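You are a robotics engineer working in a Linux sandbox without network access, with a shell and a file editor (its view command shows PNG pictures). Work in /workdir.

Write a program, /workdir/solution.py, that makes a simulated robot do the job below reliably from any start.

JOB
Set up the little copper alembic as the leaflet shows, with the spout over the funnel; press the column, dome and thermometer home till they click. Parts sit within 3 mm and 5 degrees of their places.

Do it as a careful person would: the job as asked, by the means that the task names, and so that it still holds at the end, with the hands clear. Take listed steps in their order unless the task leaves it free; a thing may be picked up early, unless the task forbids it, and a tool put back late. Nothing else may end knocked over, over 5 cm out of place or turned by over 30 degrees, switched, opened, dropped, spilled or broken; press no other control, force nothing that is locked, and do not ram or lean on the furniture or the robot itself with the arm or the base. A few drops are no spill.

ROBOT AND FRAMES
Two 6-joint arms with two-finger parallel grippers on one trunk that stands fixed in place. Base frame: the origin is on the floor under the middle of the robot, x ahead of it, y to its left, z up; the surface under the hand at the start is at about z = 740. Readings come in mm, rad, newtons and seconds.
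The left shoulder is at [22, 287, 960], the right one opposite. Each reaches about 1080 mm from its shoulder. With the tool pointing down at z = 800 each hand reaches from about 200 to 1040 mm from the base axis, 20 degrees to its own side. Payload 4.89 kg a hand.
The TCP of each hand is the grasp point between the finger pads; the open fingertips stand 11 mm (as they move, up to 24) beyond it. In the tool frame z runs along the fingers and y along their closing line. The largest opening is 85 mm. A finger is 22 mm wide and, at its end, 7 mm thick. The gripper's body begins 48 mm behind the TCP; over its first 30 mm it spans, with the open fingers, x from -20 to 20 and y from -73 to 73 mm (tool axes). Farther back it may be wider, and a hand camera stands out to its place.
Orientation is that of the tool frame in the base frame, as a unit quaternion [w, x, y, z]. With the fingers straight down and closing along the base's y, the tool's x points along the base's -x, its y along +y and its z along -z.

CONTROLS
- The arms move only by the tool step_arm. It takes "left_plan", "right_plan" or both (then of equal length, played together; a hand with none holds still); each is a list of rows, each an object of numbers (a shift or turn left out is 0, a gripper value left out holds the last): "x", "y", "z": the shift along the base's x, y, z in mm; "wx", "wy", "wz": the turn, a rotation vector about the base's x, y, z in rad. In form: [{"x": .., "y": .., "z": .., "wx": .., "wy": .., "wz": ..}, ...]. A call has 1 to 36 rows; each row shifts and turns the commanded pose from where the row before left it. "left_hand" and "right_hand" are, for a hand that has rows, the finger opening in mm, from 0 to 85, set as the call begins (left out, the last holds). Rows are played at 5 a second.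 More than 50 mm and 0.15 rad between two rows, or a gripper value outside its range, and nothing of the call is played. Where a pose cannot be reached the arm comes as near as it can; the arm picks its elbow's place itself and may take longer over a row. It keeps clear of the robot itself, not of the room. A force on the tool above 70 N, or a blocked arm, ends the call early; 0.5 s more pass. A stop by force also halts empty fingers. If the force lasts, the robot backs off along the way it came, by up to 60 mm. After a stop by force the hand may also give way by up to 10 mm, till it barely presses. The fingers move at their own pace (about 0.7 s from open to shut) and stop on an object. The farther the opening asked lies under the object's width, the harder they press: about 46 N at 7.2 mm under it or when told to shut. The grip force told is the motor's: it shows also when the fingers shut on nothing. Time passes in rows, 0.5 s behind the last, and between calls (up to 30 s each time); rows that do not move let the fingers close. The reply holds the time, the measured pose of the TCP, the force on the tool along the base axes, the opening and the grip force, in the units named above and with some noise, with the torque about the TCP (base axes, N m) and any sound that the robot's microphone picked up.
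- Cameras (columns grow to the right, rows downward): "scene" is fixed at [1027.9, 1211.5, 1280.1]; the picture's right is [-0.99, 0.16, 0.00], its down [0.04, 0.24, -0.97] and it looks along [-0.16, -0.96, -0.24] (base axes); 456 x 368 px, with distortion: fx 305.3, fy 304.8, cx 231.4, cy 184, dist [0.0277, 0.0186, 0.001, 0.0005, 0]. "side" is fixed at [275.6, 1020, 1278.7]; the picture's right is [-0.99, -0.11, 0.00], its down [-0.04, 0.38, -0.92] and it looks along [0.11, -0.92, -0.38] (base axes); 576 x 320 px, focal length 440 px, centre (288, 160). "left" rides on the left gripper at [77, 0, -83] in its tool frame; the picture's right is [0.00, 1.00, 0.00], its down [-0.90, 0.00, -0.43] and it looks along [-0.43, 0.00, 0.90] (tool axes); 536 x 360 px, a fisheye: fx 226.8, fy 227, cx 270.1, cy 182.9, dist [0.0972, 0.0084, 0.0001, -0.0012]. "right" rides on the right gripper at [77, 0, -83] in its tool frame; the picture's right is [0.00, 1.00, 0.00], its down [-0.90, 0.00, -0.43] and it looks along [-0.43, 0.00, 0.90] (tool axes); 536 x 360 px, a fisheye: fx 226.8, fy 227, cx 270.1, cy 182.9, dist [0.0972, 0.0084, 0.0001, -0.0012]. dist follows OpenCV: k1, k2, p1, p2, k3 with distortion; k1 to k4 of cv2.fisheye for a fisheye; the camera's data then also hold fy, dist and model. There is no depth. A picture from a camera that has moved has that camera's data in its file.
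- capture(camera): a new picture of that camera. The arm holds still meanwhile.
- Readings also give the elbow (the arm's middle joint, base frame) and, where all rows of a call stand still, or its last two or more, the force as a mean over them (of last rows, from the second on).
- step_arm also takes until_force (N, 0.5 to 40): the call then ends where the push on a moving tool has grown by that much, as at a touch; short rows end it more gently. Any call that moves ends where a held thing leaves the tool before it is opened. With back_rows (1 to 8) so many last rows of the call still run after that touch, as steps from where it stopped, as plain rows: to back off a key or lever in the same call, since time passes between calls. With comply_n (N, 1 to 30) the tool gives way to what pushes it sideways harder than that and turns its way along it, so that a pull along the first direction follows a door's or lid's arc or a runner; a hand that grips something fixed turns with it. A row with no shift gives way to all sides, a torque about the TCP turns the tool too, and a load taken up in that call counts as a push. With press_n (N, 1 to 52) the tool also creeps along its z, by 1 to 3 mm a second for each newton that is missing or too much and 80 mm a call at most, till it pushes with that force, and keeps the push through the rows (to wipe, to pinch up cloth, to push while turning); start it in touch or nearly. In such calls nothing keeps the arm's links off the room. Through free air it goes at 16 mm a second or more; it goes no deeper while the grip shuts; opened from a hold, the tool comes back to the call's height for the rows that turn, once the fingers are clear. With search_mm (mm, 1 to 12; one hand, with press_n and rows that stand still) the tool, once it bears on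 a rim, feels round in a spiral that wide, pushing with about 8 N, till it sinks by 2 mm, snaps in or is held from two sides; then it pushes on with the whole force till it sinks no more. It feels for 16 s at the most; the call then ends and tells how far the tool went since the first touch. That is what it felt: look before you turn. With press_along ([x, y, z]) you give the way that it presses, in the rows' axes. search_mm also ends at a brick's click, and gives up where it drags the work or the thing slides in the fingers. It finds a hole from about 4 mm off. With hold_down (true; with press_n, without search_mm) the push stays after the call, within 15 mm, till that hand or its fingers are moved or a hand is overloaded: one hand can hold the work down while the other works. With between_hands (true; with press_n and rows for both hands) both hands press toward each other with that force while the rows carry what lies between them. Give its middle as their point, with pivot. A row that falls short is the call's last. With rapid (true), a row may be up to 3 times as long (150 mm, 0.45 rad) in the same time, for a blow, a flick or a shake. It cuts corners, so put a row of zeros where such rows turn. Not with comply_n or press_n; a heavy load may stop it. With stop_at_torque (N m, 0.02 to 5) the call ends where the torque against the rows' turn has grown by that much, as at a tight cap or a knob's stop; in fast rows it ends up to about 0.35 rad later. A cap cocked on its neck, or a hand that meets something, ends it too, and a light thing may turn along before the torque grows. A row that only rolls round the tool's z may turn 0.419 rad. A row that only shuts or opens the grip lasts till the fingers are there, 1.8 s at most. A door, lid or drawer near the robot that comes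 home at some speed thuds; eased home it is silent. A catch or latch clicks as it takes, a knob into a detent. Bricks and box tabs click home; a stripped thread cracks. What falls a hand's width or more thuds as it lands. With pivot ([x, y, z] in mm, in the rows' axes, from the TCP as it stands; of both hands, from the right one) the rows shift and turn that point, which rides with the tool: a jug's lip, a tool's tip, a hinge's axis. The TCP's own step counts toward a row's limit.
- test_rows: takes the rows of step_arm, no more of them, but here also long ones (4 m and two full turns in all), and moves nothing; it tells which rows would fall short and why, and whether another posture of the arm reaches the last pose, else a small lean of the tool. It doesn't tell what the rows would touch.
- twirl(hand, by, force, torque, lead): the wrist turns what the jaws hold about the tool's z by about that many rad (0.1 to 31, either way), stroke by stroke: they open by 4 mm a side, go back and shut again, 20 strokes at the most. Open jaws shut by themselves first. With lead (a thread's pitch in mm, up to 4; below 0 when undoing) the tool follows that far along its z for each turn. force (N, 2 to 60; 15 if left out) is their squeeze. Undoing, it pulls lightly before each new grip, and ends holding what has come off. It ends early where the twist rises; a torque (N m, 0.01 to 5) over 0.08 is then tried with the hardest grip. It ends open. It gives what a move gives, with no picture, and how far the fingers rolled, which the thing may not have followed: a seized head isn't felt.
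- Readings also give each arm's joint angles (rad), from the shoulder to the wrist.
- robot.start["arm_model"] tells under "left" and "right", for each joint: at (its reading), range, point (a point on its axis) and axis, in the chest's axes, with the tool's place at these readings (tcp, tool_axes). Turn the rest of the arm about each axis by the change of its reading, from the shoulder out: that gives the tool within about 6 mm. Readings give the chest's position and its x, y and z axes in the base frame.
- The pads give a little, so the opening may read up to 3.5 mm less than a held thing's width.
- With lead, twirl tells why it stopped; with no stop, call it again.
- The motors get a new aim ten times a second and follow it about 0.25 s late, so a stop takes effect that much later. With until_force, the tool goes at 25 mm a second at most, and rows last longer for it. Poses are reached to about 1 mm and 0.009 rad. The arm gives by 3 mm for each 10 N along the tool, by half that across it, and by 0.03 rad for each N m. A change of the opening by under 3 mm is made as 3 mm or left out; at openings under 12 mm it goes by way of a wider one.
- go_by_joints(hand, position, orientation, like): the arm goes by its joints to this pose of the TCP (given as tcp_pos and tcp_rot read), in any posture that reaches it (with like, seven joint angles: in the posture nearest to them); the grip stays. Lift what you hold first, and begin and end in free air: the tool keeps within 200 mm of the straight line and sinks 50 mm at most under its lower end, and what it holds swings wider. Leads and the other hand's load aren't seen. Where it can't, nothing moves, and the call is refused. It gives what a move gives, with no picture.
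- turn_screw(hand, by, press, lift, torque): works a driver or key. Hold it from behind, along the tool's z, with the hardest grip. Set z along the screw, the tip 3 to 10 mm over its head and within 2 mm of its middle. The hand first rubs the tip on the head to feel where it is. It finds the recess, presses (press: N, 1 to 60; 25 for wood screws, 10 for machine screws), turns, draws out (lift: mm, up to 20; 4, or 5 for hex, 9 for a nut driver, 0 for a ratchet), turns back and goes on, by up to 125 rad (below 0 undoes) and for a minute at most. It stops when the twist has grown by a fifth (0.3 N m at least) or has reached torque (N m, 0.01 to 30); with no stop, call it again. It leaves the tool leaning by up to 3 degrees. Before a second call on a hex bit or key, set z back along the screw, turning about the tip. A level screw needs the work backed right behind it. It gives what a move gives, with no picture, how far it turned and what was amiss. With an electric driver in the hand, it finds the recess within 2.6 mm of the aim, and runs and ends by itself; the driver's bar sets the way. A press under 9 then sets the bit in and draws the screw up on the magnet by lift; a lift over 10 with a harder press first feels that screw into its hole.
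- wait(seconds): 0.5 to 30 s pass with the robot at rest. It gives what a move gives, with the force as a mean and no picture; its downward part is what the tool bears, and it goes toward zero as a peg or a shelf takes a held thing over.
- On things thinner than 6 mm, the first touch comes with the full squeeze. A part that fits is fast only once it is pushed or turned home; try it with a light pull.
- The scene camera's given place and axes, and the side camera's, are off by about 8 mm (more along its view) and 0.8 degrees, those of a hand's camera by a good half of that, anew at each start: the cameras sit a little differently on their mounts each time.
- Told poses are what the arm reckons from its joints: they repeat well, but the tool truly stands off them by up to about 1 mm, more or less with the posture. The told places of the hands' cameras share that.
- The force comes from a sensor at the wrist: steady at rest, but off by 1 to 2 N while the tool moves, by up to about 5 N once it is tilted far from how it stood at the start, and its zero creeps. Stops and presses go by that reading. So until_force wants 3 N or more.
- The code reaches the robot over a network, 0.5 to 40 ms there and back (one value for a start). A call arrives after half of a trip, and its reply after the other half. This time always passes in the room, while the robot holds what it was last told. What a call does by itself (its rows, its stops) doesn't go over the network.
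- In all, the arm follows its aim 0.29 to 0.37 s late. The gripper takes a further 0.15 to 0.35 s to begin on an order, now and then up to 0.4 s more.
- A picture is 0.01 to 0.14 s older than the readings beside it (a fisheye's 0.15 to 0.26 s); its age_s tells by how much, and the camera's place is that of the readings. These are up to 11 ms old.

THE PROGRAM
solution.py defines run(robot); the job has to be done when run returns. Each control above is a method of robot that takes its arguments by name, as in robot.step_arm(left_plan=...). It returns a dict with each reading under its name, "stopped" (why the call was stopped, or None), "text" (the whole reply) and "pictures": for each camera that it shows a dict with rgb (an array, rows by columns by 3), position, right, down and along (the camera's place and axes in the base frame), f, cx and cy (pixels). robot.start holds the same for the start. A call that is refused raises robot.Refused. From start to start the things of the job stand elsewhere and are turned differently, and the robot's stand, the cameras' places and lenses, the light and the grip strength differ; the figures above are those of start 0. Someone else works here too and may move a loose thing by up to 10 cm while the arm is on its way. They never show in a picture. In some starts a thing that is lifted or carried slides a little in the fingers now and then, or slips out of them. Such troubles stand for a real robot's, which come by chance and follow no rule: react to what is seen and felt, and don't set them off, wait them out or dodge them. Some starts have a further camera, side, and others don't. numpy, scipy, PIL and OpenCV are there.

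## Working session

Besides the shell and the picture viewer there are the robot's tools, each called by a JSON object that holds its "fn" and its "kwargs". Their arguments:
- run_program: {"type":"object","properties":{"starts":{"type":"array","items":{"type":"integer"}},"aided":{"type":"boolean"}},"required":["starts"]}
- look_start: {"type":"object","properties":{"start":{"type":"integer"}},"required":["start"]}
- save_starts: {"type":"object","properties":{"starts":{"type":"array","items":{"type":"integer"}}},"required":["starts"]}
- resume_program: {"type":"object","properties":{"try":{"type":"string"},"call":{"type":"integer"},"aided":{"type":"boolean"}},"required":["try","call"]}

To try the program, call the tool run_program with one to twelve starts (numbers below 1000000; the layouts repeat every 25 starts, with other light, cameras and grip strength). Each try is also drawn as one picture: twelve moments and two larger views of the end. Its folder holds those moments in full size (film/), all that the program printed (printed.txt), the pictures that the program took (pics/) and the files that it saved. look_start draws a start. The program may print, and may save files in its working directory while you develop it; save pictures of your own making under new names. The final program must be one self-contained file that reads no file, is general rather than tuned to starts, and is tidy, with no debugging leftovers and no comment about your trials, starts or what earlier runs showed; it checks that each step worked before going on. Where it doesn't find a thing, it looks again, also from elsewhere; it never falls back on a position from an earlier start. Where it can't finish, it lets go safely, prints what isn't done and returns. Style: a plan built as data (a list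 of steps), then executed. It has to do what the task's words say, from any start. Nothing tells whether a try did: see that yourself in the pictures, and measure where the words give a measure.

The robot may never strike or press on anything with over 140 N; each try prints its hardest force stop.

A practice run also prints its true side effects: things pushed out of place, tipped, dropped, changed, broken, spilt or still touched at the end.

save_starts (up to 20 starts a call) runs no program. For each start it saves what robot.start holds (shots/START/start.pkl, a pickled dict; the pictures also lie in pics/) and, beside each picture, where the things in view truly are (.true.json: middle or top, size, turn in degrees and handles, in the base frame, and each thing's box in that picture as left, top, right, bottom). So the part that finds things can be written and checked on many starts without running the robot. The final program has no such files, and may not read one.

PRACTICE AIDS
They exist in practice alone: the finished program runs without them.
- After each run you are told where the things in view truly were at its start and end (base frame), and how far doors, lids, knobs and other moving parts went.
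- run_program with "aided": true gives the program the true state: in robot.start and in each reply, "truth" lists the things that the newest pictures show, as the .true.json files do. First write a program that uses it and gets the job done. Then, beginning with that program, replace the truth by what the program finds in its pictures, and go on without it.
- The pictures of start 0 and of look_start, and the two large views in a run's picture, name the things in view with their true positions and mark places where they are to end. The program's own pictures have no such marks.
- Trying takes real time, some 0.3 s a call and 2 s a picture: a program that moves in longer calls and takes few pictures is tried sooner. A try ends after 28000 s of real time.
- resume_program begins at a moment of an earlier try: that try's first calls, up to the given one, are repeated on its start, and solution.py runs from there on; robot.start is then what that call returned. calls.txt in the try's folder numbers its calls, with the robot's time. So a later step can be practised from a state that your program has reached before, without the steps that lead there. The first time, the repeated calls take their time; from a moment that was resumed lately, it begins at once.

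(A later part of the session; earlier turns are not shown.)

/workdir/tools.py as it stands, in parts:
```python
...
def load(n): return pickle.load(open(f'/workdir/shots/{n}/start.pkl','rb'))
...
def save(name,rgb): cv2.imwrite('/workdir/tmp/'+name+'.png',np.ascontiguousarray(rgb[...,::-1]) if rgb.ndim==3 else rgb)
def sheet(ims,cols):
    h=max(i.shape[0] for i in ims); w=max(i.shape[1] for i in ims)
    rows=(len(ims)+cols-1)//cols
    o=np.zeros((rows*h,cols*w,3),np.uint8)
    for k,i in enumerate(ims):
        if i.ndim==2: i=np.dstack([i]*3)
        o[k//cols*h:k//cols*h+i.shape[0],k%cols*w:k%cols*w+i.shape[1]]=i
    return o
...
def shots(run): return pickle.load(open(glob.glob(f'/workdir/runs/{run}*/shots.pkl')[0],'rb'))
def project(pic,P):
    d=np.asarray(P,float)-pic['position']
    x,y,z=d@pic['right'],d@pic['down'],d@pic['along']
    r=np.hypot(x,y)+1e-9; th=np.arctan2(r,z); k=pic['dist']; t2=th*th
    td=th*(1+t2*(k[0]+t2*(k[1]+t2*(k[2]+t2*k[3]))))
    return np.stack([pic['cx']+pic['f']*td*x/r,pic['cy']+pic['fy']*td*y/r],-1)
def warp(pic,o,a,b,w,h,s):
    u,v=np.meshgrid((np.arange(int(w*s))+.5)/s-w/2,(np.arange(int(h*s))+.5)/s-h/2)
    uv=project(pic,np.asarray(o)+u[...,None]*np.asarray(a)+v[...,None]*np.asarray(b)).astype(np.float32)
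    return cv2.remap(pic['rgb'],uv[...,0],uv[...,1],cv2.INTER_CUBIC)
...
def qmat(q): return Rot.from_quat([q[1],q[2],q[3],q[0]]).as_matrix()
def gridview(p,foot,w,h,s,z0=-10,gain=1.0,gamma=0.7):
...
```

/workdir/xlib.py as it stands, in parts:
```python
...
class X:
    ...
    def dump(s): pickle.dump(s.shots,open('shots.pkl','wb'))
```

```bash
cd /workdir; rm -f tmp/a.png; grep -v -E '^(chest|head|right_elb|left joints|SHORT)' runs/006_start33/printed.txt | cut -c1-150 | head -32; python3 -c "
from tools import *
S=shots('006')
import itertools
print([(k,[i for i,_ in g]) for k,g in itertools.groupby(enumerate(S),lambda e:e[1]['tag'].replace(' own','').replace(' shut','').replace(' before','').replace('fingers','gripper')) for g in [list(g)] for g in [[g[0],g[-1]]]])
ims=[]
for p in S:
    if p['tag']=='gripper': ims.append(gridview(p,p['read']['left_tcp_pos'],220,260,1.8,z0=-40,gain=1.6,gamma=.6))
save('a',sheet(ims,4))
"
```

```text
left [-0.2 -0.4 -0.3] [ 0.    -0.004 -0.002]
left [-0.2 -0.4 -0.3] [ 0.    -0.004  0.   ]
left [0.6 0.7 0.6] [0.    0.006 0.   ]
left [ 0.4  0.5 -0.3] [ 0.    -0.004  0.   ]
right [-0.6  0.6  0. ] [0.002 0.002 0.002]
right [ 0.2 -0.3 -0.2] [0.002 0.002 0.   ]
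right [ 0.2 -0.4 -0.2] [0.    0.002 0.   ]
right [0.1 0.6 0.9] [ 0.    -0.008  0.   ]
spirit burner left t 143.0 p [629.6, 104.7, 762.1] F [-1.1, -1.8, 6.1] T [-0.15, 0.01, 0.01] gap 44.0 46.8 stop None {}
 held left t 147.9 p [680.3, -19.9, 1089.9] F [-0.5, 0.2, -0.9] T [-0.04, -0.05, 0.0] gap 44.0 47.3 stop None {}
still pot left t 199.4 p [447.3, 258.2, 836.4] F [-0.5, -1.3, 1.6] T [0.06, -0.11, 0.0] gap 71.6 47.2 stop None {}
 left t 201.1 p [447.0, 257.4, 865.7] F [-0.5, -0.6, 0.0] T [0.09, -0.05, 0.01] gap 58.0 0.1 stop stopped in row 3 (left hand): the held thing left th
herb sieve left t 214.9 p [280.7, -0.8, 794.0] F [-0.4, 0.1, 0.8] T [0.02, -0.04, -0.01] gap 13.6 46.7 stop None {}
 held left t 221.6 p [680.1, -20.9, 1089.8] F [-1.2, 0.3, -0.4] T [-0.04, -0.18, 0.01] gap 13.6 46.7 stop None {}
still column left t 274.5 p [434.8, 115.6, 799.0] F [-0.3, 0.6, 0.7] T [-0.07, -0.01, 0.0] gap 70.0 46.3 stop None {}
 held left t 280.4 p [680.5, -19.5, 1088.8] F [-1.0, 0.4, -1.3] T [-0.05, -0.14, 0.0] gap 70.0 46.9 stop None {}
onion dome left t 332.0 p [315.5, 106.6, 846.9] F [-0.8, -0.4, 0.3] T [0.05, -0.11, 0.01] gap 20.8 46.7 stop None {}
 held left t 338.1 p [680.5, -19.9, 1090.1] F [-0.9, 0.2, -1.7] T [-0.03, -0.12, 0.01] gap 20.8 46.6 stop None {}
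cooler stand left t 390.8 p [622.2, -85.6, 846.4] F [-0.3, -0.2, 0.3] T [-0.02, -0.18, -0.01] gap 73.6 46.7 stop None {}
 held left t 395.1 p [680.0, -19.5, 1090.2] F [-1.0, 0.6, -4.5] T [-0.08, -0.14, -0.01] gap 73.6 46.4 stop None {}
coil cooler right t 452.6 p [458.0, -375.4, 821.5] F [-0.2, 0.4, 0.6] T [0.0, 0.04, -0.01] gap 66.0 47.0 stop None {}
 held right t 458.7 p [680.0, -19.7, 1090.0] F [0.1, 0.1, -2.8] T [-0.01, 0.0, -0.01] gap 66.0 46.4 stop None {}
 right t 493.5 p [458.1, -375.2, 1009.7] F [0.5, 0.3, -0.1] T [-0.03, 0.07, -0.01] gap 52.4 0.0 stop stopped in row 14 (right hand): the held thing le
little flask right t 512.4 p [339.2, -318.8, 790.4] F [0.9, 0.0, 0.4] T [0.01, 0.08, -0.01] gap 43.2 46.5 stop None {}
 held right t 518.9 p [679.2, -19.7, 1090.0] F [0.3, -0.2, -0.1] T [0.04, 0.03, -0.02] gap 43.2 46.3 stop None {}
little funnel right t 571.9 p [321.8, -418.2, 803.8] F [1.2, -0.5, 0.4] T [0.07, 0.13, 0.0] gap 40.8 46.7 stop None {}
 held right t 579.4 p [680.6, -19.5, 1090.3] F [0.2, -0.2, 0.4] T [0.04, 0.01, 0.0] gap 40.8 46.5 stop None {}
 right t 618.0 p [321.7, -417.3, 813.1] F [0.3, 0.7, 1.4] T [-0.06, 0.06, 0.0] gap 26.8 0.4 stop stopped in row 5 (right hand): the held thing left th
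still thermometer left t 641.1 p [392.4, -296.0, 1041.8] F [17.8, 24.1, 0.1] T [-2.66, 1.77, 0.37] gap 18.0 0.0 stop None {}
swan neck right t 667.1 p [305.4, -143.0, 882.9] F [0.5, 0.1, 0.4] T [0.03, 0.04, 0.03] gap 11.6 46.4 stop None {}
 held right t 673.4 p [680.4, -20.4, 1089.6] F [0.0, 0.5, -1.3] T [-0.08, -0.04, -0.01] gap 11.6 46.5 stop None {}
[('cal', [0, 13]), ('gripper', [14, 21]), ('spirit burner', [22, 32]), ('still pot', [33, 34]), ('herb sieve', [35, 45]), ('still column', [46, 56]), ('onion dome', [57, 67]), ('cooler stand', [68, 78]), ('coil cooler', [79, 89]), ('little flask', [90, 100]), ('little funnel', [101, 111]), ('still thermometer', [112, 113]), ('neck rest', [114, 115]), ('swan neck', [116, 126])]
```

View /workdir/tmp/a.png

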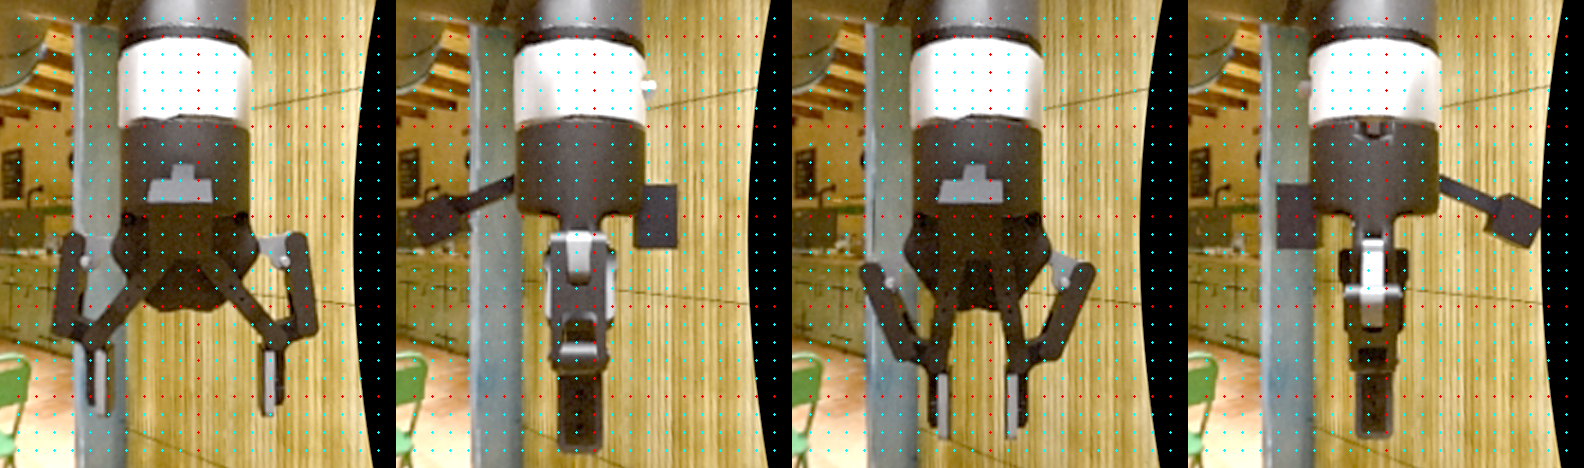

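```bash
cd /workdir
mkdir -p src; cat > src/a_geom.py <<'E'
import itertools
from dataclasses import dataclass, field

import cv2
import numpy as np
from scipy.spatial.transform import Rotation

# ---------------------------------------------------------------- poses

EX, EY, UP = np.eye(3)


def unit(v):
    return v / (np.linalg.norm(v, axis=-1, keepdims=True) + 1e-12)


def pose(position=(0, 0, 0), rotation=np.eye(3)):
    T = np.eye(4)
    T[:3, :3], T[:3, 3] = rotation, position
    return T


def turn(axis, degrees):
    return pose(rotation=Rotation.from_rotvec(np.radians(degrees) * np.asarray(axis, float)).as_matrix())


def inv(T):
    return pose(-T[:3, :3].T @ T[:3, 3], T[:3, :3].T)


def apply(T, points):
    return np.asarray(points, float) @ T[:3, :3].T + T[:3, 3]


def shifted(T, shift):
    return pose(shift) @ T


def nudged(T, step, about):
    """T turned by the rotation vector step[3:] about a point, then shifted by step[:3]."""
    return pose(about + step[:3], Rotation.from_rotvec(step[3:]).as_matrix()) @ pose(-about) @ T


def difference(T, origin):
    """The shift and rotation vector that lead from origin to T."""
    return np.r_[T[:3, 3] - origin[:3, 3], Rotation.from_matrix(T[:3, :3] @ origin[:3, :3].T).as_rotvec()]


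def swing(a, b):
    """The shortest turn that takes direction a to direction b."""
    axis = np.cross(a, b)
    return turn(unit(axis) if np.linalg.norm(axis) > 1e-9 else unit(np.cross(a, [.6, .8, .1])), angle(a, b))


def angle(a, b):
    return np.degrees(np.arccos(np.clip(unit(np.asarray(a, float)) @ unit(np.asarray(b, float)), -1, 1)))


def heading(T):
    return np.degrees(np.arctan2(T[1, 0], T[0, 0]))


def wrapped(degrees):
    return (degrees + 180) % 360 - 180

E
cat > src/b_solid.py <<'E'

# ---------------------------------------------------------------- shapes


class Lathe:
    """A surface of revolution about z. The (radius, height) profile has the material on its left."""

    def __init__(self, profile, frame=np.eye(4), rims=True):
        self.profile, self.frame, self.back, self.rims = np.array(profile, float), frame, inv(frame), rims
        self.start, self.run = self.profile[:-1], np.diff(self.profile, axis=0)
        self.length = np.linalg.norm(self.run, axis=1)
        self.normal = np.c_[self.run[:, 1], -self.run[:, 0]] / self.length[:, None]
        self.creased = np.sum(self.normal[1:] * self.normal[:-1], axis=1) < 0.6

    def outline(self, eye, spacing):
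        """Points, tangents and weights of the silhouettes and creases for an eye; hidden ones included."""
        eye = apply(self.back, eye)
        far, bearing = np.hypot(*eye[:2]) + 1e-9, np.arctan2(eye[1], eye[0])
        lean = np.sum(self.normal * ([0, eye[2]] - self.start), axis=1)
        slope = self.normal[:, 0] * far
        flank = np.flatnonzero(np.abs(lean) < np.abs(slope))
        which, share = spread(np.maximum(np.round(self.length[flank] / spacing), 1).astype(int))
        face = np.tile(flank[which], 2)
        theta = np.repeat([1, -1], len(which)) * np.arccos(-lean[face] / slope[face])
        rz = self.start[face] + np.tile(share, 2)[:, None] * self.run[face]
        along = np.c_[self.run[face] / self.length[face, None], np.zeros(len(face))]
        weight = np.minimum(self.length[face] / spacing, 1)
        if self.rims:
            face, share = spread(np.ceil(2 * np.pi * self.profile[1:-1, 0] / spacing).astype(int))
            around = 2 * np.pi * share
            front = [slope[f] * np.cos(around) + lean[f] > 0 for f in (face, face + 1)]
            border = front[0] != front[1]
            keep = border | (front[0] & self.creased[face])
            theta, rz = np.r_[theta, around[keep]], np.r_[rz, self.profile[face[keep] + 1]]
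            along = np.r_[along, np.tile([0, 0, 1.], (keep.sum(), 1))]
            weight = np.r_[weight, np.where(border[keep], 1, 0.35)]
        c, s = np.cos(theta + bearing), np.sin(theta + bearing)
        tangent = np.c_[along[:, 0] * c - along[:, 2] * s, along[:, 0] * s + along[:, 2] * c, along[:, 1]]
        return apply(self.frame, np.c_[rz[:, 0] * c, rz[:, 0] * s, rz[:, 1]]), tangent @ self.frame[:3, :3].T, weight

    def hides(self, points, eye):
        p = apply(self.back, points)
        v = unit(apply(self.back, eye) - p)
        dr, dz = self.run[:, 0], np.where(self.run[:, 1] == 0, 1e-3, self.run[:, 1])
        g, h = self.start[:, 0] * dz + dr * (p[:, 2:] - self.start[:, 1]), dr * v[:, 2:]
        a = dz ** 2 * (1 - v[:, 2:] ** 2) - h ** 2 + 1e-15
        b = dz ** 2 * np.sum(p[:, :2] * v[:, :2], axis=1, keepdims=True) - g * h
        c = dz ** 2 * np.sum(p[:, :2] ** 2, axis=1, keepdims=True) - g ** 2
        square = b * b - a * c
        root, hit = np.sqrt(np.maximum(square, 0)), False
        for t in ((root - b) / a, (-root - b) / a):
            share = (p[:, 2:] + t * v[:, 2:] - self.start[:, 1]) / dz
            hit = hit | ((square > 0) & (t > 0.8) & (share >= 0) & (share <= 1))
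        return hit.any(axis=1)

    def skin(self, spacing):
        """Points spread over the surface."""
        face, share = spread(np.ceil(self.length / spacing).astype(int))
        rz = np.r_[self.start[face] + share[:, None] * self.run[face], self.profile]
        ring, share = spread(np.maximum(np.ceil(2 * np.pi * rz[:, 0] / spacing), 1).astype(int))
        around = 2 * np.pi * share
        return apply(self.frame, np.c_[rz[ring, 0] * np.cos(around), rz[ring, 0] * np.sin(around), rz[ring, 1]])


class Block:
    """A box between two corners; its outline is that of its top."""

    def __init__(self, low, high, frame=np.eye(4)):
        self.low, self.high = np.minimum(low, high).astype(float), np.maximum(low, high).astype(float)
        self.frame, self.back = frame, inv(frame)

    def outline(self, eye, spacing):
        (x0, y0, _), (x1, y1, z) = self.low, self.high
        corners = np.array([[x0, y0, z], [x1, y0, z], [x1, y1, z], [x0, y1, z], [x0, y0, z]])
        run = np.diff(corners, axis=0)
        side, share = spread(np.ceil(np.linalg.norm(run, axis=1) / spacing).astype(int))
        points = corners[side] + share[:, None] * run[side]
        return apply(self.frame, points), unit(run[side]) @ self.frame[:3, :3].T, np.ones(len(side))

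    def hides(self, points, eye):
        p = apply(self.back, points)
        v = apply(self.back, eye) - p + 1e-9
        t0, t1 = (self.low - p) / v, (self.high - p) / v
        return np.maximum(np.minimum(t0, t1).max(axis=1), 0.005) < np.minimum(np.maximum(t0, t1).min(axis=1), 1)

    def distance(self, points):
        d = np.abs(apply(self.back, points) - (self.low + self.high) / 2) - (self.high - self.low) / 2
        return np.linalg.norm(np.maximum(d, 0), axis=-1) + np.minimum(d.max(axis=-1), 0)


def spread(counts):
    """For items cut into so many pieces each: every piece's item, and its middle as a share of that item."""
    item = np.repeat(np.arange(len(counts)), counts)
    return item, (np.arange(len(item)) - (np.cumsum(counts) - counts)[item] + 0.5) / counts[item]


def tube(radius, *path):
    path = np.array(path, float)
    return [Lathe([(radius, 0), (radius, np.linalg.norm(b - a))], pose(a) @ swing(UP, b - a), rims=False)
            for a, b in zip(path, path[1:])]


def hidden(points, eye, things):
    """Which points the things, each (shapes, pose), hide from the eye."""
    result = np.zeros(len(points), bool)
    for shapes, T in things:
        back = inv(T)
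        local, local_eye = apply(back, points), apply(back, eye)
        for shape in shapes:
            result |= shape.hides(local, local_eye)
    return result

E
cat > tmp/v0.py <<'E'
class View:
    def __init__(self, picture, mount=np.zeros(6)):
        self.rgb = np.asarray(picture["rgb"], np.float32)
        self.told = pose(picture["position"], Rotation.from_matrix(np.array([picture[k] for k in ("right", "down", "along")]).T).as_matrix())
        self.focal = np.array([picture["f"], picture["fy"]]); self.centre = np.array([picture["cx"], picture["cy"]]); self.dist = picture["dist"]
        self.remount(mount); self.blockers=[]
    def remount(self, mount):
        self.pose = self.told @ nudged(np.eye(4), mount, np.zeros(3)); self.eye=self.pose[:3,3]
    def project(self, points):
        p = (points - self.eye) @ self.pose[:3, :3]
        r = np.hypot(p[..., 0], p[..., 1]) + 1e-9
        t = np.minimum(np.arctan2(r, p[..., 2]), 1.5); s, k = t * t, self.dist
        return self.centre + self.focal * p[..., :2] * (t * (1 + s * (k[0] + s * (k[1] + s * (k[2] + s * k[3])))) / r)[..., None]
    def inside(self, uv):
        h, w = self.rgb.shape[:2]
        return (uv > 3).all(axis=-1) & (uv < [w - 4, h - 4]).all(axis=-1) & (np.linalg.norm(uv - self.centre, axis=-1) < 0.5 * w)
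    def edges(self, uv, normal, reach):
        d = np.arange(-np.ceil(2*reach) - 2, np.ceil(2*reach) + 2.1) * 0.75
        line = uv[:, None] + d[:, None] * normal[:, None]
        side = normal[:, None, ::-1] * [0.9, -0.9]
        colour = sum(cv2.remap(self.rgb, (line + k * side).astype(np.float32), None, cv2.INTER_LINEAR, borderMode=cv2.BORDER_REPLICATE) for k in (-1, 0, 1)) / 3
        g = np.linalg.norm(colour[:, 2:] - colour[:, :-2], axis=2)
        a, b, c = g[:, :-2], g[:, 1:-1], g[:, 2:]
        peak = (b > a) & (b >= c)
        offset = d[2:-2] + 0.375 * np.where(peak, (a - c) / (a - 2 * b + c - 1e-6), 0)
        contrast = b / (colour[:, 2:-2].mean(axis=2) + 40)
        strength = peak * contrast**2 / (contrast**2 + 0.15**2)
        best = np.argmax(peak*np.sqrt(contrast)*strength * np.exp(-0.5 * (offset / reach) ** 2), axis=1)
        rows = np.arange(len(uv))
        return offset[rows, best], strength[rows, best]
def trace(shapes,T,view,spacing,others=()):
    eye=apply(inv(T),view.eye)
    P,Tn,W=(np.concatenate(a) for a in zip(*(s.outline(eye,spacing) for s in shapes)))
    P,Tn=apply(T,P),Tn@T[:3,:3].T
    uv=view.project(P); k=view.inside(uv); P,Tn,W,uv=P[k],Tn[k],W[k],uv[k]
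    k=~hidden(P,view.eye,[(shapes,T),*others,*view.blockers]); P,Tn,W,uv=P[k],Tn[k],W[k],uv[k]
    t=unit(view.project(P+0.1*Tn)-uv)
    return P,uv,t[:,::-1]*[1,-1],W
def tip(gap): return 11+57*(np.sqrt(1-(0.643-(85-gap)/114)**2)-0.766)
def fingers(gap):
    t=tip(gap); L=[Block((-21,-75,-100),(21,75,-46))]
    for s in(1,-1):
        L+=[Block((-12.5,s*(gap/2-1),t+1.5),(12.5,s*(gap/2+14),t-40)),Block((-20,s*(gap/2-6),t-36),(20,s*(gap/2+38),-50))]
    return L
E
cat > dev.py <<'E'
import sys; sys.path.insert(0,'/workdir')
from tools import *
for f in ('src/a_geom.py','src/b_solid.py','tmp/v0.py'): exec(open('/workdir/'+f).read())
def tool(p,h=None):
    h=h or p['cam']; return pose(p['read'][h+'_tcp_pos'],qmat(p['read'][h+'_tcp_rot']))
def mkview(p,mount=np.zeros(6)):
    v=View(p,mount); v.hand=p['cam']; v.tag=p['tag']; v.pic=p
    if 'left_tcp_pos' in p['read']:
        v.blockers=[(fingers(p['read'][h+'_finger_gap']),tool(p,h)) for h in('left','right')]
    return v
def draw(v,uv,box=None,n=420,extra=None,gamma=.7):
    if box is None:
        c=(uv.min(0)+uv.max(0))/2; r=(uv.max(0)-uv.min(0)).max()/2*1.15+4
    else: c,r=np.array(box[:2]),box[2]
    s=n/(2*r); M=np.array([[s,0,n/2-s*c[0]],[0,s,n/2-s*c[1]]])
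    im=cv2.warpAffine(v.rgb,M,(n,n),flags=cv2.INTER_CUBIC); im=(255*np.clip(im/255,0,1)**gamma).astype(np.uint8)
    for U,col in((uv,(0,255,0)),(extra,(255,0,255))):
        if U is not None:
            for q in U@M[:,:2].T+M[:,2]: cv2.circle(im,(int(q[0]*8),int(q[1]*8)),7,col,-1,cv2.LINE_AA,3)
    return im
E
rm -f tmp/a.png; python3 -c "
from dev import *
S=shots('006')
for p in S[:14:2]: print(p['cam'],(inv(tool(p))@View(p).told)[:3].round(3).tolist())
ims=[warp(p,[475,-100,775],[0,-1,0],[-1,0,0],330,200,2.6) for p in (S[0],S[1],S[7],S[9])]
for im in ims:
    for x in range(-160,161,20):
        for y in range(-100,101,20): cv2.circle(im,(int((x+165)*2.6),int((y+100)*2.6)),1,(255,0,0) if x*y==0 else (0,0,255),-1)
save('a',sheet(ims,2))
"
```

```text
left [[0.001, -0.903, -0.429, 75.738], [1.0, 0.0, 0.002, 0.099], [-0.001, -0.429, 0.903, -82.145]]
left [[0.0, -0.904, -0.428, 76.819], [1.0, 0.001, -0.0, 0.823], [0.001, -0.428, 0.904, -81.9]]
left [[-0.0, -0.902, -0.431, 76.884], [1.0, 0.0, -0.001, 0.293], [0.001, -0.431, 0.902, -81.254]]
left [[-0.001, -0.903, -0.429, 76.108], [1.0, -0.002, 0.002, -0.229], [-0.002, -0.429, 0.903, -81.936]]
right [[-0.0, -0.903, -0.43, 77.222], [1.0, -0.0, -0.0, 0.537], [-0.0, -0.43, 0.903, -83.186]]
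right [[-0.0, -0.904, -0.427, 77.269], [1.0, 0.0, -0.002, -0.161], [0.002, -0.427, 0.904, -83.603]]
right [[-0.0, -0.903, -0.429, 77.578], [1.0, -0.0, -0.0, -0.228], [0.0, -0.429, 0.903, -83.284]]
```

View /workdir/tmp/a.png

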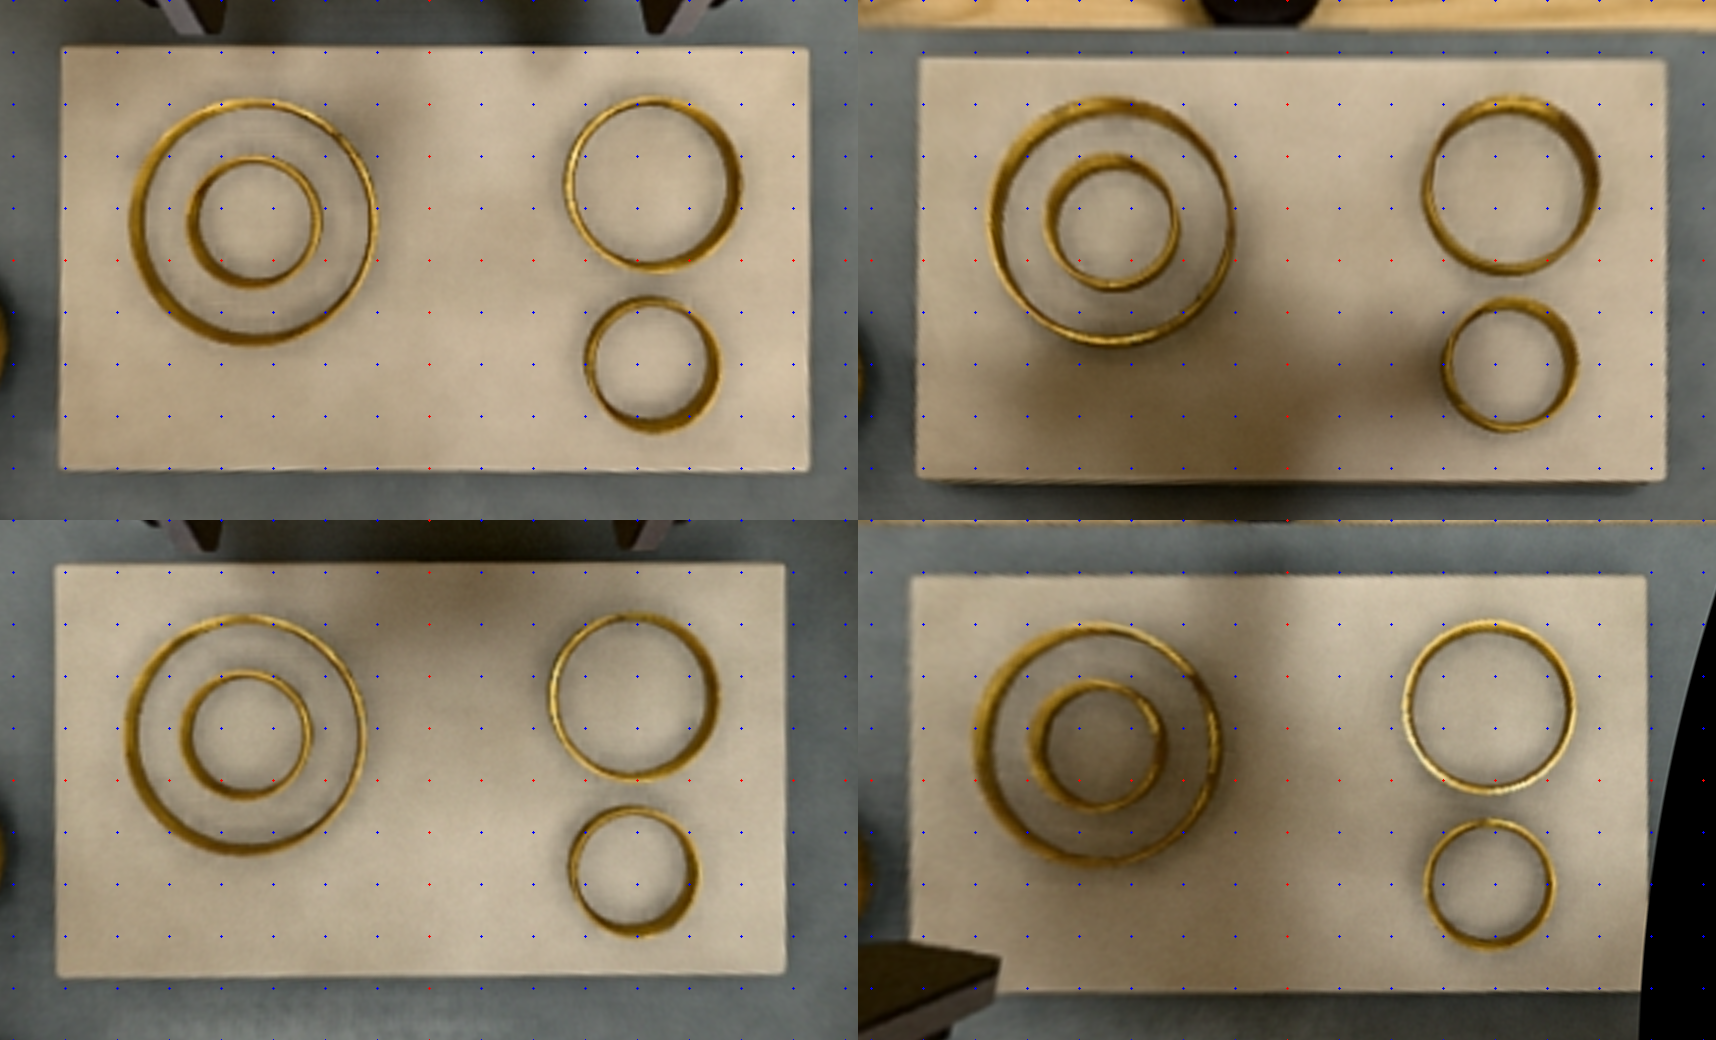

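```bash
cd /workdir; python3 -c "
from dev import *
np.set_printoptions(precision=2,suppress=True,linewidth=150)
for h in('left','right'):
    A=[]
    for n in range(30):
        s=load(n); T=pose(s[h+'_tcp_pos'],qmat(s[h+'_tcp_rot'])); M=inv(T)@View(s['pictures'][h]).told; A.append(np.r_[M[:3,3],np.degrees(Rotation.from_matrix(M[:3,:3]).as_rotvec())])
    A=np.array(A); print(h,A.mean(0),A.std(0)); print(A[:4])
    for r in('005','006'):
        A=np.array([np.r_[M[:3,3],np.degrees(Rotation.from_matrix(M[:3,:3]).as_rotvec())] for p in shots(r) if p['cam']==h and 'left_tcp_pos' in p['read'] for M in [inv(tool(p))@View(p).told]])
        if len(A): print(r,A.mean(0),A.std(0))
for n in range(6):
    for h in('left','right'): p=load(n)['pictures'][h]; print(n,h,p['rgb'].shape,p['f'],p['fy'],p['cx'],p['cy'],p['dist']*100,p['model'])
print(set((load(n)['pictures'][h]['rgb'].shape,load(n)['pictures'][h].get('model')) for n in range(30) for h in('left','right')))
"
```

```text
left [ 76.7    0.15 -81.81 -19.97 -19.99  88.38] [0.6  0.73 0.26 0.06 0.07 0.05]
[[ 76.43   1.15 -81.55 -20.   -19.99  88.38]
 [ 77.04   0.96 -82.25 -19.9  -19.86  88.37]
 [ 76.39  -0.84 -81.64 -20.   -20.15  88.3 ]
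 [ 77.2   -0.85 -82.   -19.95 -19.97  88.31]]
006 [ 76.48  -0.14 -81.94 -19.97 -19.93  88.4 ] [0.7  0.69 0.3  0.09 0.12 0.05]
right [ 77.06   0.08 -83.5  -19.98 -19.99  88.38] [0.47 0.32 0.22 0.06 0.06 0.05]
[[ 77.8    0.   -83.5  -20.14 -20.    88.3 ]
 [ 77.23  -0.2  -83.45 -19.89 -19.84  88.35]
 [ 76.8    0.4  -83.6  -19.96 -20.07  88.37]
 [ 76.3    0.   -83.4  -19.98 -19.96  88.28]]
006 [ 76.82  -0.06 -83.36 -19.98 -19.93  88.44] [0.45 0.44 0.27 0.07 0.09 0.07]
0 left (360, 536, 3) 226.8 227.0 270.1 182.9 [ 9.72  0.84  0.01 -0.12] fisheye
0 right (360, 536, 3) 226.8 227.0 270.1 182.9 [ 9.72  0.84  0.01 -0.12] fisheye
1 left (360, 536, 3) 226.8 227.0 270.1 182.9 [ 9.72  0.84  0.01 -0.12] fisheye
1 right (360, 536, 3) 226.8 227.0 270.1 182.9 [ 9.72  0.84  0.01 -0.12] fisheye
2 left (360, 536, 3) 226.8 227.0 270.1 182.9 [ 9.72  0.84  0.01 -0.12] fisheye
2 right (360, 536, 3) 226.8 227.0 270.1 182.9 [ 9.72  0.84  0.01 -0.12] fisheye
3 left (360, 536, 3) 226.8 227.0 270.1 182.9 [ 9.72  0.84  0.01 -0.12] fisheye
3 right (360, 536, 3) 226.8 227.0 270.1 182.9 [ 9.72  0.84  0.01 -0.12] fisheye
4 left (360, 536, 3) 226.8 227.0 270.1 182.9 [ 9.72  0.84  0.01 -0.12] fisheye
4 right (360, 536, 3) 226.8 227.0 270.1 182.9 [ 9.72  0.84  0.01 -0.12] fisheye
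5 left (360, 536, 3) 226.8 227.0 270.1 182.9 [ 9.72  0.84  0.01 -0.12] fisheye
5 right (360, 536, 3) 226.8 227.0 270.1 182.9 [ 9.72  0.84  0.01 -0.12] fisheye
{((360, 536, 3), 'fisheye')}
```

```bash
cd /workdir; rm -f tmp/a.png; cat > tmp/cal.py <<'E'
import sys; sys.path.insert(0,'/workdir')
from dev import *
from scipy.optimize import least_squares
np.set_printoptions(precision=2,suppress=True,linewidth=170)
S=shots('006')[:14]
def ring(x,y,ri,ro,h): return Lathe([(ri+.01,-.01),(ro-.01,-.01),(ro,0),(ro,h),(ri,h),(ri,0),(ri-.01,-.01)][1:],pose((x,y,0)))
def ring(x,y,ri,ro,h): return Lathe([(ro+1,0),(ro,0),(ro,h),(ri,h),(ri,0),(ri-1,0)],pose((x,y,0)))
def model(g):
    w,h=g[10],g[11]
    return [Block((-85,-150,-20),(85,150,0)),ring(g[0],g[1],g[2],g[2]+w,h),ring(g[0],g[1],g[3],g[3]+w,h),ring(g[4],g[5],g[6],g[6]+w,h),ring(g[7],g[8],g[9],g[9]+w,h)]
def circ(g,T,v):
    "fixed topology points"
    P=[];Tn=[];a=np.arange(48)*np.pi/24; c,s=np.cos(a),np.sin(a); w,h=g[10],g[11]
    for x,y,r in((g[0],g[1],g[2]),(g[0],g[1],g[3]),(g[4],g[5],g[6]),(g[7],g[8],g[9])):
        for rr,z in((r,0),(r,h),(r+w,h),(r+w,0)):
            P.append(np.c_[x+rr*c,y+rr*s,z+0*c]); Tn.append(np.c_[-s,c,0*c])
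    p,t,_=Block((-85,-150,-20),(85,150,0)).outline(None,6); P.append(p); Tn.append(t)
    return apply(T,np.concatenate(P)),np.concatenate(Tn)@T[:3,:3].T
def keep(g,T,v):
    P,Tn=circ(g,T,v); uv=v.project(P); t=unit(v.project(P+.1*Tn)-uv); n=t[:,::-1]*[1,-1]
    k=v.inside(uv)&~hidden(P,v.eye,v.blockers)
    U=uv[:768].reshape(4,4,48,2); N=n[:768].reshape(4,4,48,2); d=np.sum((U-U[:,:1])*N[:,:1],-1)
    k[:768]&=((d==d.max(1,keepdims=True))|(d==d.min(1,keepdims=True))).ravel()
    return k,uv,n
MODE=sys.argv[1]
V=[mkview(p) for p in S]
if MODE=='tcp':
    for v in V: v.told=tool(v.pic)@pose((77,0,-83),Rotation.from_rotvec(np.radians([-19.98,-19.98,88.38])).as_matrix())
g=np.array([15,70,46.5,23,30,-88,31.5,-42,-88,23.5,2.5,6.]); x=np.r_[np.zeros(12),475,-100,772,0,g]
def unpack(x):
    for v in V: v.remount(x[:6] if v.hand=='left' else x[6:12])
    return pose(x[12:15])@turn(UP,x[15]),x[16:]
for it,reach in enumerate([10,10,7,7,5,4,3,2,2,1.5,1.2,1.2,1.2]):
    T,g=unpack(x); M=[]
    for v in V:
        k,uv,n=keep(g,T,v)
        if reach>3: k[:768]=False
        o,s=v.edges(uv[k],n[k],reach); M.append((k,uv[k]+o[:,None]*n[k],n[k],s))
    def res(x,split=False):
        T,g=unpack(x); r=[np.sum((v.project(circ(g,T,v)[0][k])-e)*n,1)*s for v,(k,e,n,s) in zip(V,M)]
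        return r if split else np.concatenate(r+[(x-x0)*1e-2])
    x0=x.copy(); x=least_squares(res,x,loss='cauchy',f_scale=reach/3,x_scale='jac',max_nfev=8).x
print(x[:3],np.degrees(x[3:6]),x[6:9],np.degrees(x[9:12]),x[12:16]); print(x[16:]); print(np.array([np.median(abs(r)) for r in res(x,True)]))
T,g=unpack(x)
for v,(k,e,n,s) in zip(V,M):
    P=circ(g,T,v)[0][k]
    f=least_squares(lambda d:np.sum((v.project(P+d)-e)*n,1)*s,np.zeros(3),loss='cauchy',f_scale=.4)
    print(v.hand,f.x,np.median(abs(f.fun)).round(2), v.told[:3,3]-apply(tool(v.pic),[77,0,-83]))
pickle.dump(x,open(f'tmp/cal006{MODE}.pkl','wb'))
save('a',sheet([draw(v,uv[k],n=600) for v in(V[1],V[9]) for k,uv,n in[keep(g,T,v)]],2))
E
python3 tmp/cal.py tcp; python3 tmp/cal.py told
```

```text
[ 0.36  0.6  -4.02] [-0.28  0.34  0.19] [ -1.22  -0.59 -11.77] [ 0.16 -0.29  0.3 ] [ 474.69 -100.32  770.64   -0.21]
[ 15.02  70.29  45.4   23.45  30.03 -85.36  31.64 -40.15 -85.1   23.4    1.12   9.53]
[0.2  0.33 0.38 0.43 0.38 0.71 0.33 0.33 0.32 0.43 0.28 0.33 0.34 0.17]
left [ 0.12 -0.01 -0.07] 0.2 [0. 0. 0.]
left [ 0.1  -0.35  0.36] 0.27 [0. 0. 0.]
left [-0.25 -0.38 -0.52] 0.24 [0. 0. 0.]
left [-0.4  -0.16 -0.05] 0.29 [0. 0. 0.]
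left [-0.29 -0.15 -0.03] 0.31 [0. 0. 0.]
left [-0.71  0.12  1.09] 0.29 [0. 0. 0.]
left [-0.15 -0.09 -1.08] 0.27 [0. 0. 0.]
right [0.46 0.22 0.3 ] 0.21 [0. 0. 0.]
right [-0.38  0.25  0.24] 0.26 [0. 0. 0.]
right [ 0.48  0.19 -0.35] 0.3 [0. 0. 0.]
right [ 0.24  0.05 -0.33] 0.24 [0. 0. 0.]
right [0.29 0.56 0.21] 0.24 [0. 0. 0.]
right [0.27 0.18 0.47] 0.3 [0. 0. 0.]
right [ 0.02 -0.06 -0.3 ] 0.17 [0. 0. 0.]
[ 0.38 -0.81 -5.32] [-0.54  0.32  0.12] [ -1.25  -0.68 -10.96] [ 0.15 -0.26  0.23] [474.45 -99.5  770.31  -0.15]
[ 15.12  70.23  45.41  23.3   30.32 -85.62  31.47 -40.05 -85.31  23.4    1.46   8.78]
[0.4  0.25 0.32 0.41 0.52 0.26 0.24 0.32 0.25 0.38 0.26 0.24 0.43 0.22]
left [ 0.48 -0.23  0.06] 0.24 [ 0.76  0.11 -1.32]
left [ 0.07 -0.19 -0.14] 0.25 [ 1.06  0.38 -1.41]
left [ 0.25 -0.23 -0.37] 0.3 [ 0.84 -0.04 -1.1 ]
left [ 0.34 -0.25  0.03] 0.34 [ 0.81  0.42 -1.32]
left [ 0.3  -0.58 -0.21] 0.32 [ 0.82  0.13 -1.57]
left [-0.07  0.13  0.65] 0.24 [ 1.17  0.32 -1.61]
left [-0.03 -0.16 -0.81] 0.27 [ 0.89  0.24 -1.07]
right [0.12 0.45 0.14] 0.22 [-0.35  0.32  0.19]
right [-0.03  0.19  0.05] 0.24 [-0.25  0.54  0.15]
right [-0.03  0.42 -0.08] 0.34 [-0.39  0.36  0.58]
right [-0.13  0.1  -0.28] 0.27 [-0.19  0.13  0.64]
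right [-0.1   0.27 -0.02] 0.21 [-0.53  0.04  0.35]
right [-0.13  0.06  0.72] 0.32 [-0.37  0.09  0.56]
right [-0.24 -0.12 -0.22] 0.18 [-0.12  0.52  0.9 ]
```

```bash
cd /workdir; rm -f tmp/a.png; python3 - <<'E'
s=open('tmp/cal.py').read()
s=s.replace("v.told=tool(v.pic)@pose((77,0,-83),Rotation.from_rotvec(np.radians([-19.98,-19.98,88.38])).as_matrix())","v.told[:3,3]=tool(v.pic)[:3,3]+v.told[:3,:3]@Rotation.from_rotvec(np.radians([-19.98,-19.98,88.38])).as_matrix().T@[77,0,-83]")
s=s.replace("2.5,6.])","2,9.,0,0,0,0])").replace("-88","-85").replace("46.5,23,","45.5,23.3,").replace("-42","-40").replace("772","770")
s=s.replace("    return pose(x[12:15])","    for v in V: v.focal=np.array([226.8,227])*(1+x[28+(v.hand=='left')]*.01*FS)\n    return pose(x[12:15])").replace("MODE=sys.argv[1]","MODE=sys.argv[1]; FS=float(sys.argv[2])")
s=s.replace("p,t,_=Block((-85,-150,-20),(85,150,0)).outline(None,6);","p,t,_=Block((-85,-150,-20),(85,150,0)).outline(None,6); p=p+np.c_[(abs(p[:,0])==85)*np.sign(p[:,0])*g[14],(abs(p[:,1])==150)*np.sign(p[:,1])*g[15],0*p[:,0]];")
s=s.replace("[draw(v,uv[k],n=600) for v in(V[1],V[9]) for k,uv,n in[keep(g,T,v)]]","[draw(v,uv[k],box=(*v.project(apply(T,[15,70,4])),60),n=500) for v in(V[1],V[9],V[5]) for k,uv,n in[keep(g,T,v)]]").replace("]],2))","]],3))")
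open('tmp/cal.py','w').write(s)
E
python3 tmp/cal.py tcp 1 | cut -c1-120 | sed 's/\] \[[^]]*\]$/]/'; python3 tmp/cal.py tcp 0 | head -3
```

```text
[ 0.92 -0.17 -3.43] [-0.29  0.19  0.33] [ -1.58  -1.39 -10.22] [ 0.14 -0.21  0.48]
[ 14.8   68.77  44.51  22.99  29.52 -83.79  30.91 -39.21 -83.56  22.97   1.12   9.57   1.48   1.82  -1.82  -2.95]
[0.25 0.31 0.3  0.31 0.39 0.69 0.27 0.35 0.26 0.36 0.22 0.38 0.29 0.17]
left [ 0.08 -0.12 -0.13] 0.23 [ 0.13 -0.18  0.04]
left [-0.06 -0.25  0.51] 0.29 [ 0.14 -0.13  0.19]
left [-0.2  -0.35 -0.36] 0.23 [ 0.05 -0.15  0.14]
left [-0.24 -0.1  -0.14] 0.27 [ 0.06 -0.2  -0.12]
left [-0.3  -0.31 -0.12] 0.32 [ 0.12 -0.05 -0.02]
left [-0.89 -0.04  0.57] 0.32 [ 0.19 -0.31 -0.02]
left [-0.25 -0.09 -0.52] 0.24 [ 0.17 -0.09  0.09]
right [0.44 0.26 0.14] 0.25 [ 0.08 -0.26  0.03]
right [-0.24  0.17  0.41] 0.25 [-0.01  0.02 -0.02]
right [ 0.31  0.07 -0.1 ] 0.29 [ 0.13 -0.11 -0.08]
right [ 0.15  0.2  -0.23] 0.23 [ 0.22 -0.27  0.2 ]
right [0.37 0.49 0.04] 0.24 [ 0.09 -0.21 -0.04]
right [0.18 0.14 0.18] 0.29 [ 0.12 -0.1   0.02]
right [-0.12  0.03  0.16] 0.18 [0.24 0.01 0.19]
[ 0.97 -0.03 -1.63] [-0.34  0.19  0.3 ] [-1.62 -1.3  -9.34] [ 0.08 -0.21  0.45] [474.58 -99.81 770.42  -0.38]
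[ 14.97  69.5   45.01  23.26  29.73 -84.72  31.37 -39.61 -84.5   23.23   1.12   9.53   0.    -0.    -0.89  -1.14]
[0.24 0.27 0.32 0.33 0.35 0.66 0.32 0.35 0.23 0.42 0.24 0.38 0.28 0.17]
```

View /workdir/tmp/a.png

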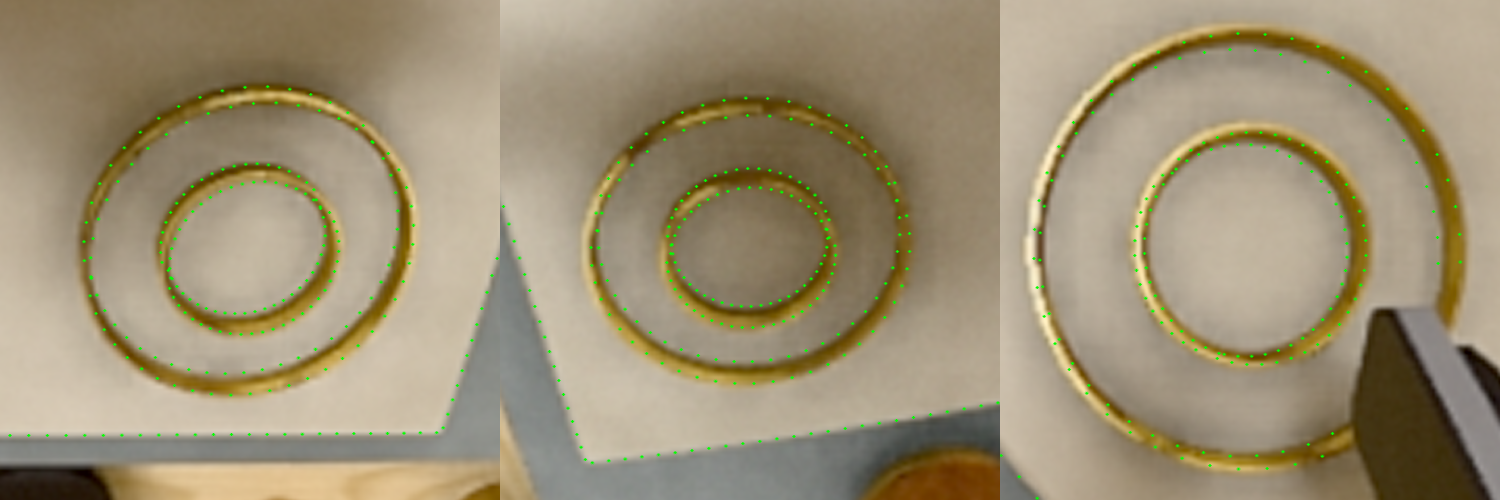

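```bash
cd /workdir; rm -f tmp/a.png; python3 - <<'E'
s=open('tmp/v0.py').read()
a=s.index("        best = np.argmax"); b=s.index("def trace")
s=s[:a]+"""        share = strength * np.exp(-0.5 * (offset / reach) ** 2)
        total = share.sum(axis=1)
        return (share * offset).sum(axis=1) / (total + 1e-6), total / (total + 0.2)
"""+s[b:]
s=s.replace("np.arange(-np.ceil(2*reach) - 2, np.ceil(2*reach) + 2.1) * 0.75","np.arange(-np.ceil(3.3*reach) - 2, np.ceil(3.3*reach) + 2.1) * 0.75")
open('tmp/v0.py','w').write(s)
s=open('tmp/cal.py').read()
s=s.replace("[10,10,7,7,5,4,3,2,2,1.5,1.2,1.2,1.2]","[8,8,6,6,4,4,3,3,3,2,2,2,2,1.4,1.4,1.4,1,1,1,1,.7,.7,.7]").replace("2,9.,0,0,0,0])","3,7.,0,0,0,0])").replace("if reach>3: k[:768]=False","if reach>4: k[:768]=False")
s=s.replace("(x-x0)*1e-2","(x-x0)*np.r_[[1e-2]*16,[1e-2 if reach<1.5 else 1e2]*16]").replace("f_scale=reach/3","f_scale=reach").replace("[(x-x0)","[(x-x0)").replace("*s for v","*np.sqrt(s) for v")
open('tmp/cal.py','w').write(s)
E
python3 tmp/cal.py tcp 1 | head -3; python3 tmp/cal.py tcp 0 | cut -c1-120 | sed 's/\] \[[^]]*\]$/]/'
```

```text
[ 0.3  -0.07 -1.12] [-0.2   0.31  0.24] [ -1.22  -2.07 -11.01] [ 0.08 -0.25  0.36] [474.93 -99.87 769.18  -0.28]
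[ 14.98  68.14  45.29  23.81  29.05 -82.84  31.67 -39.   -83.02  23.54  -1.07   1.12   2.56   1.84  -2.25  -3.77]
[0.2  0.33 0.33 0.2  0.26 0.39 0.18 0.22 0.25 0.23 0.24 0.28 0.25 0.2 ]
[ 0.29  0.25 -0.36] [-0.26  0.32  0.26] [-1.18 -1.9  -8.29] [ 0.01 -0.27  0.39]
[ 15.22  69.12  46.06  24.22  29.45 -84.17  32.26 -39.56 -84.32  23.97  -1.19   1.07   0.    -0.    -0.97  -1.27]
[0.21 0.31 0.32 0.2  0.25 0.39 0.18 0.2  0.23 0.27 0.25 0.28 0.3  0.19]
left [ 0.04 -0.19 -0.21] 0.18 [ 0.13 -0.18  0.04]
left [ 0.1  -0.06  0.37] 0.19 [ 0.14 -0.13  0.19]
left [-0.16  0.04  0.  ] 0.26 [ 0.05 -0.15  0.14]
left [-0.06 -0.07 -0.31] 0.15 [ 0.06 -0.2  -0.12]
left [-0.16 -0.19 -0.23] 0.18 [ 0.12 -0.05 -0.02]
left [-0.28 -0.05  0.39] 0.3 [ 0.19 -0.31 -0.02]
left [-0.21  0.01 -0.23] 0.14 [ 0.17 -0.09  0.09]
right [0.19 0.11 0.1 ] 0.16 [ 0.08 -0.26  0.03]
right [-0.12  0.22  0.23] 0.17 [-0.01  0.02 -0.02]
right [ 0.18  0.12 -0.01] 0.2 [ 0.13 -0.11 -0.08]
right [ 0.15 -0.02 -0.22] 0.2 [ 0.22 -0.27  0.2 ]
right [0.22 0.2  0.03] 0.22 [ 0.09 -0.21 -0.04]
right [0.08 0.15 0.2 ] 0.22 [ 0.12 -0.1   0.02]
right [-0.18 -0.03  0.12] 0.17 [0.24 0.01 0.19]
```

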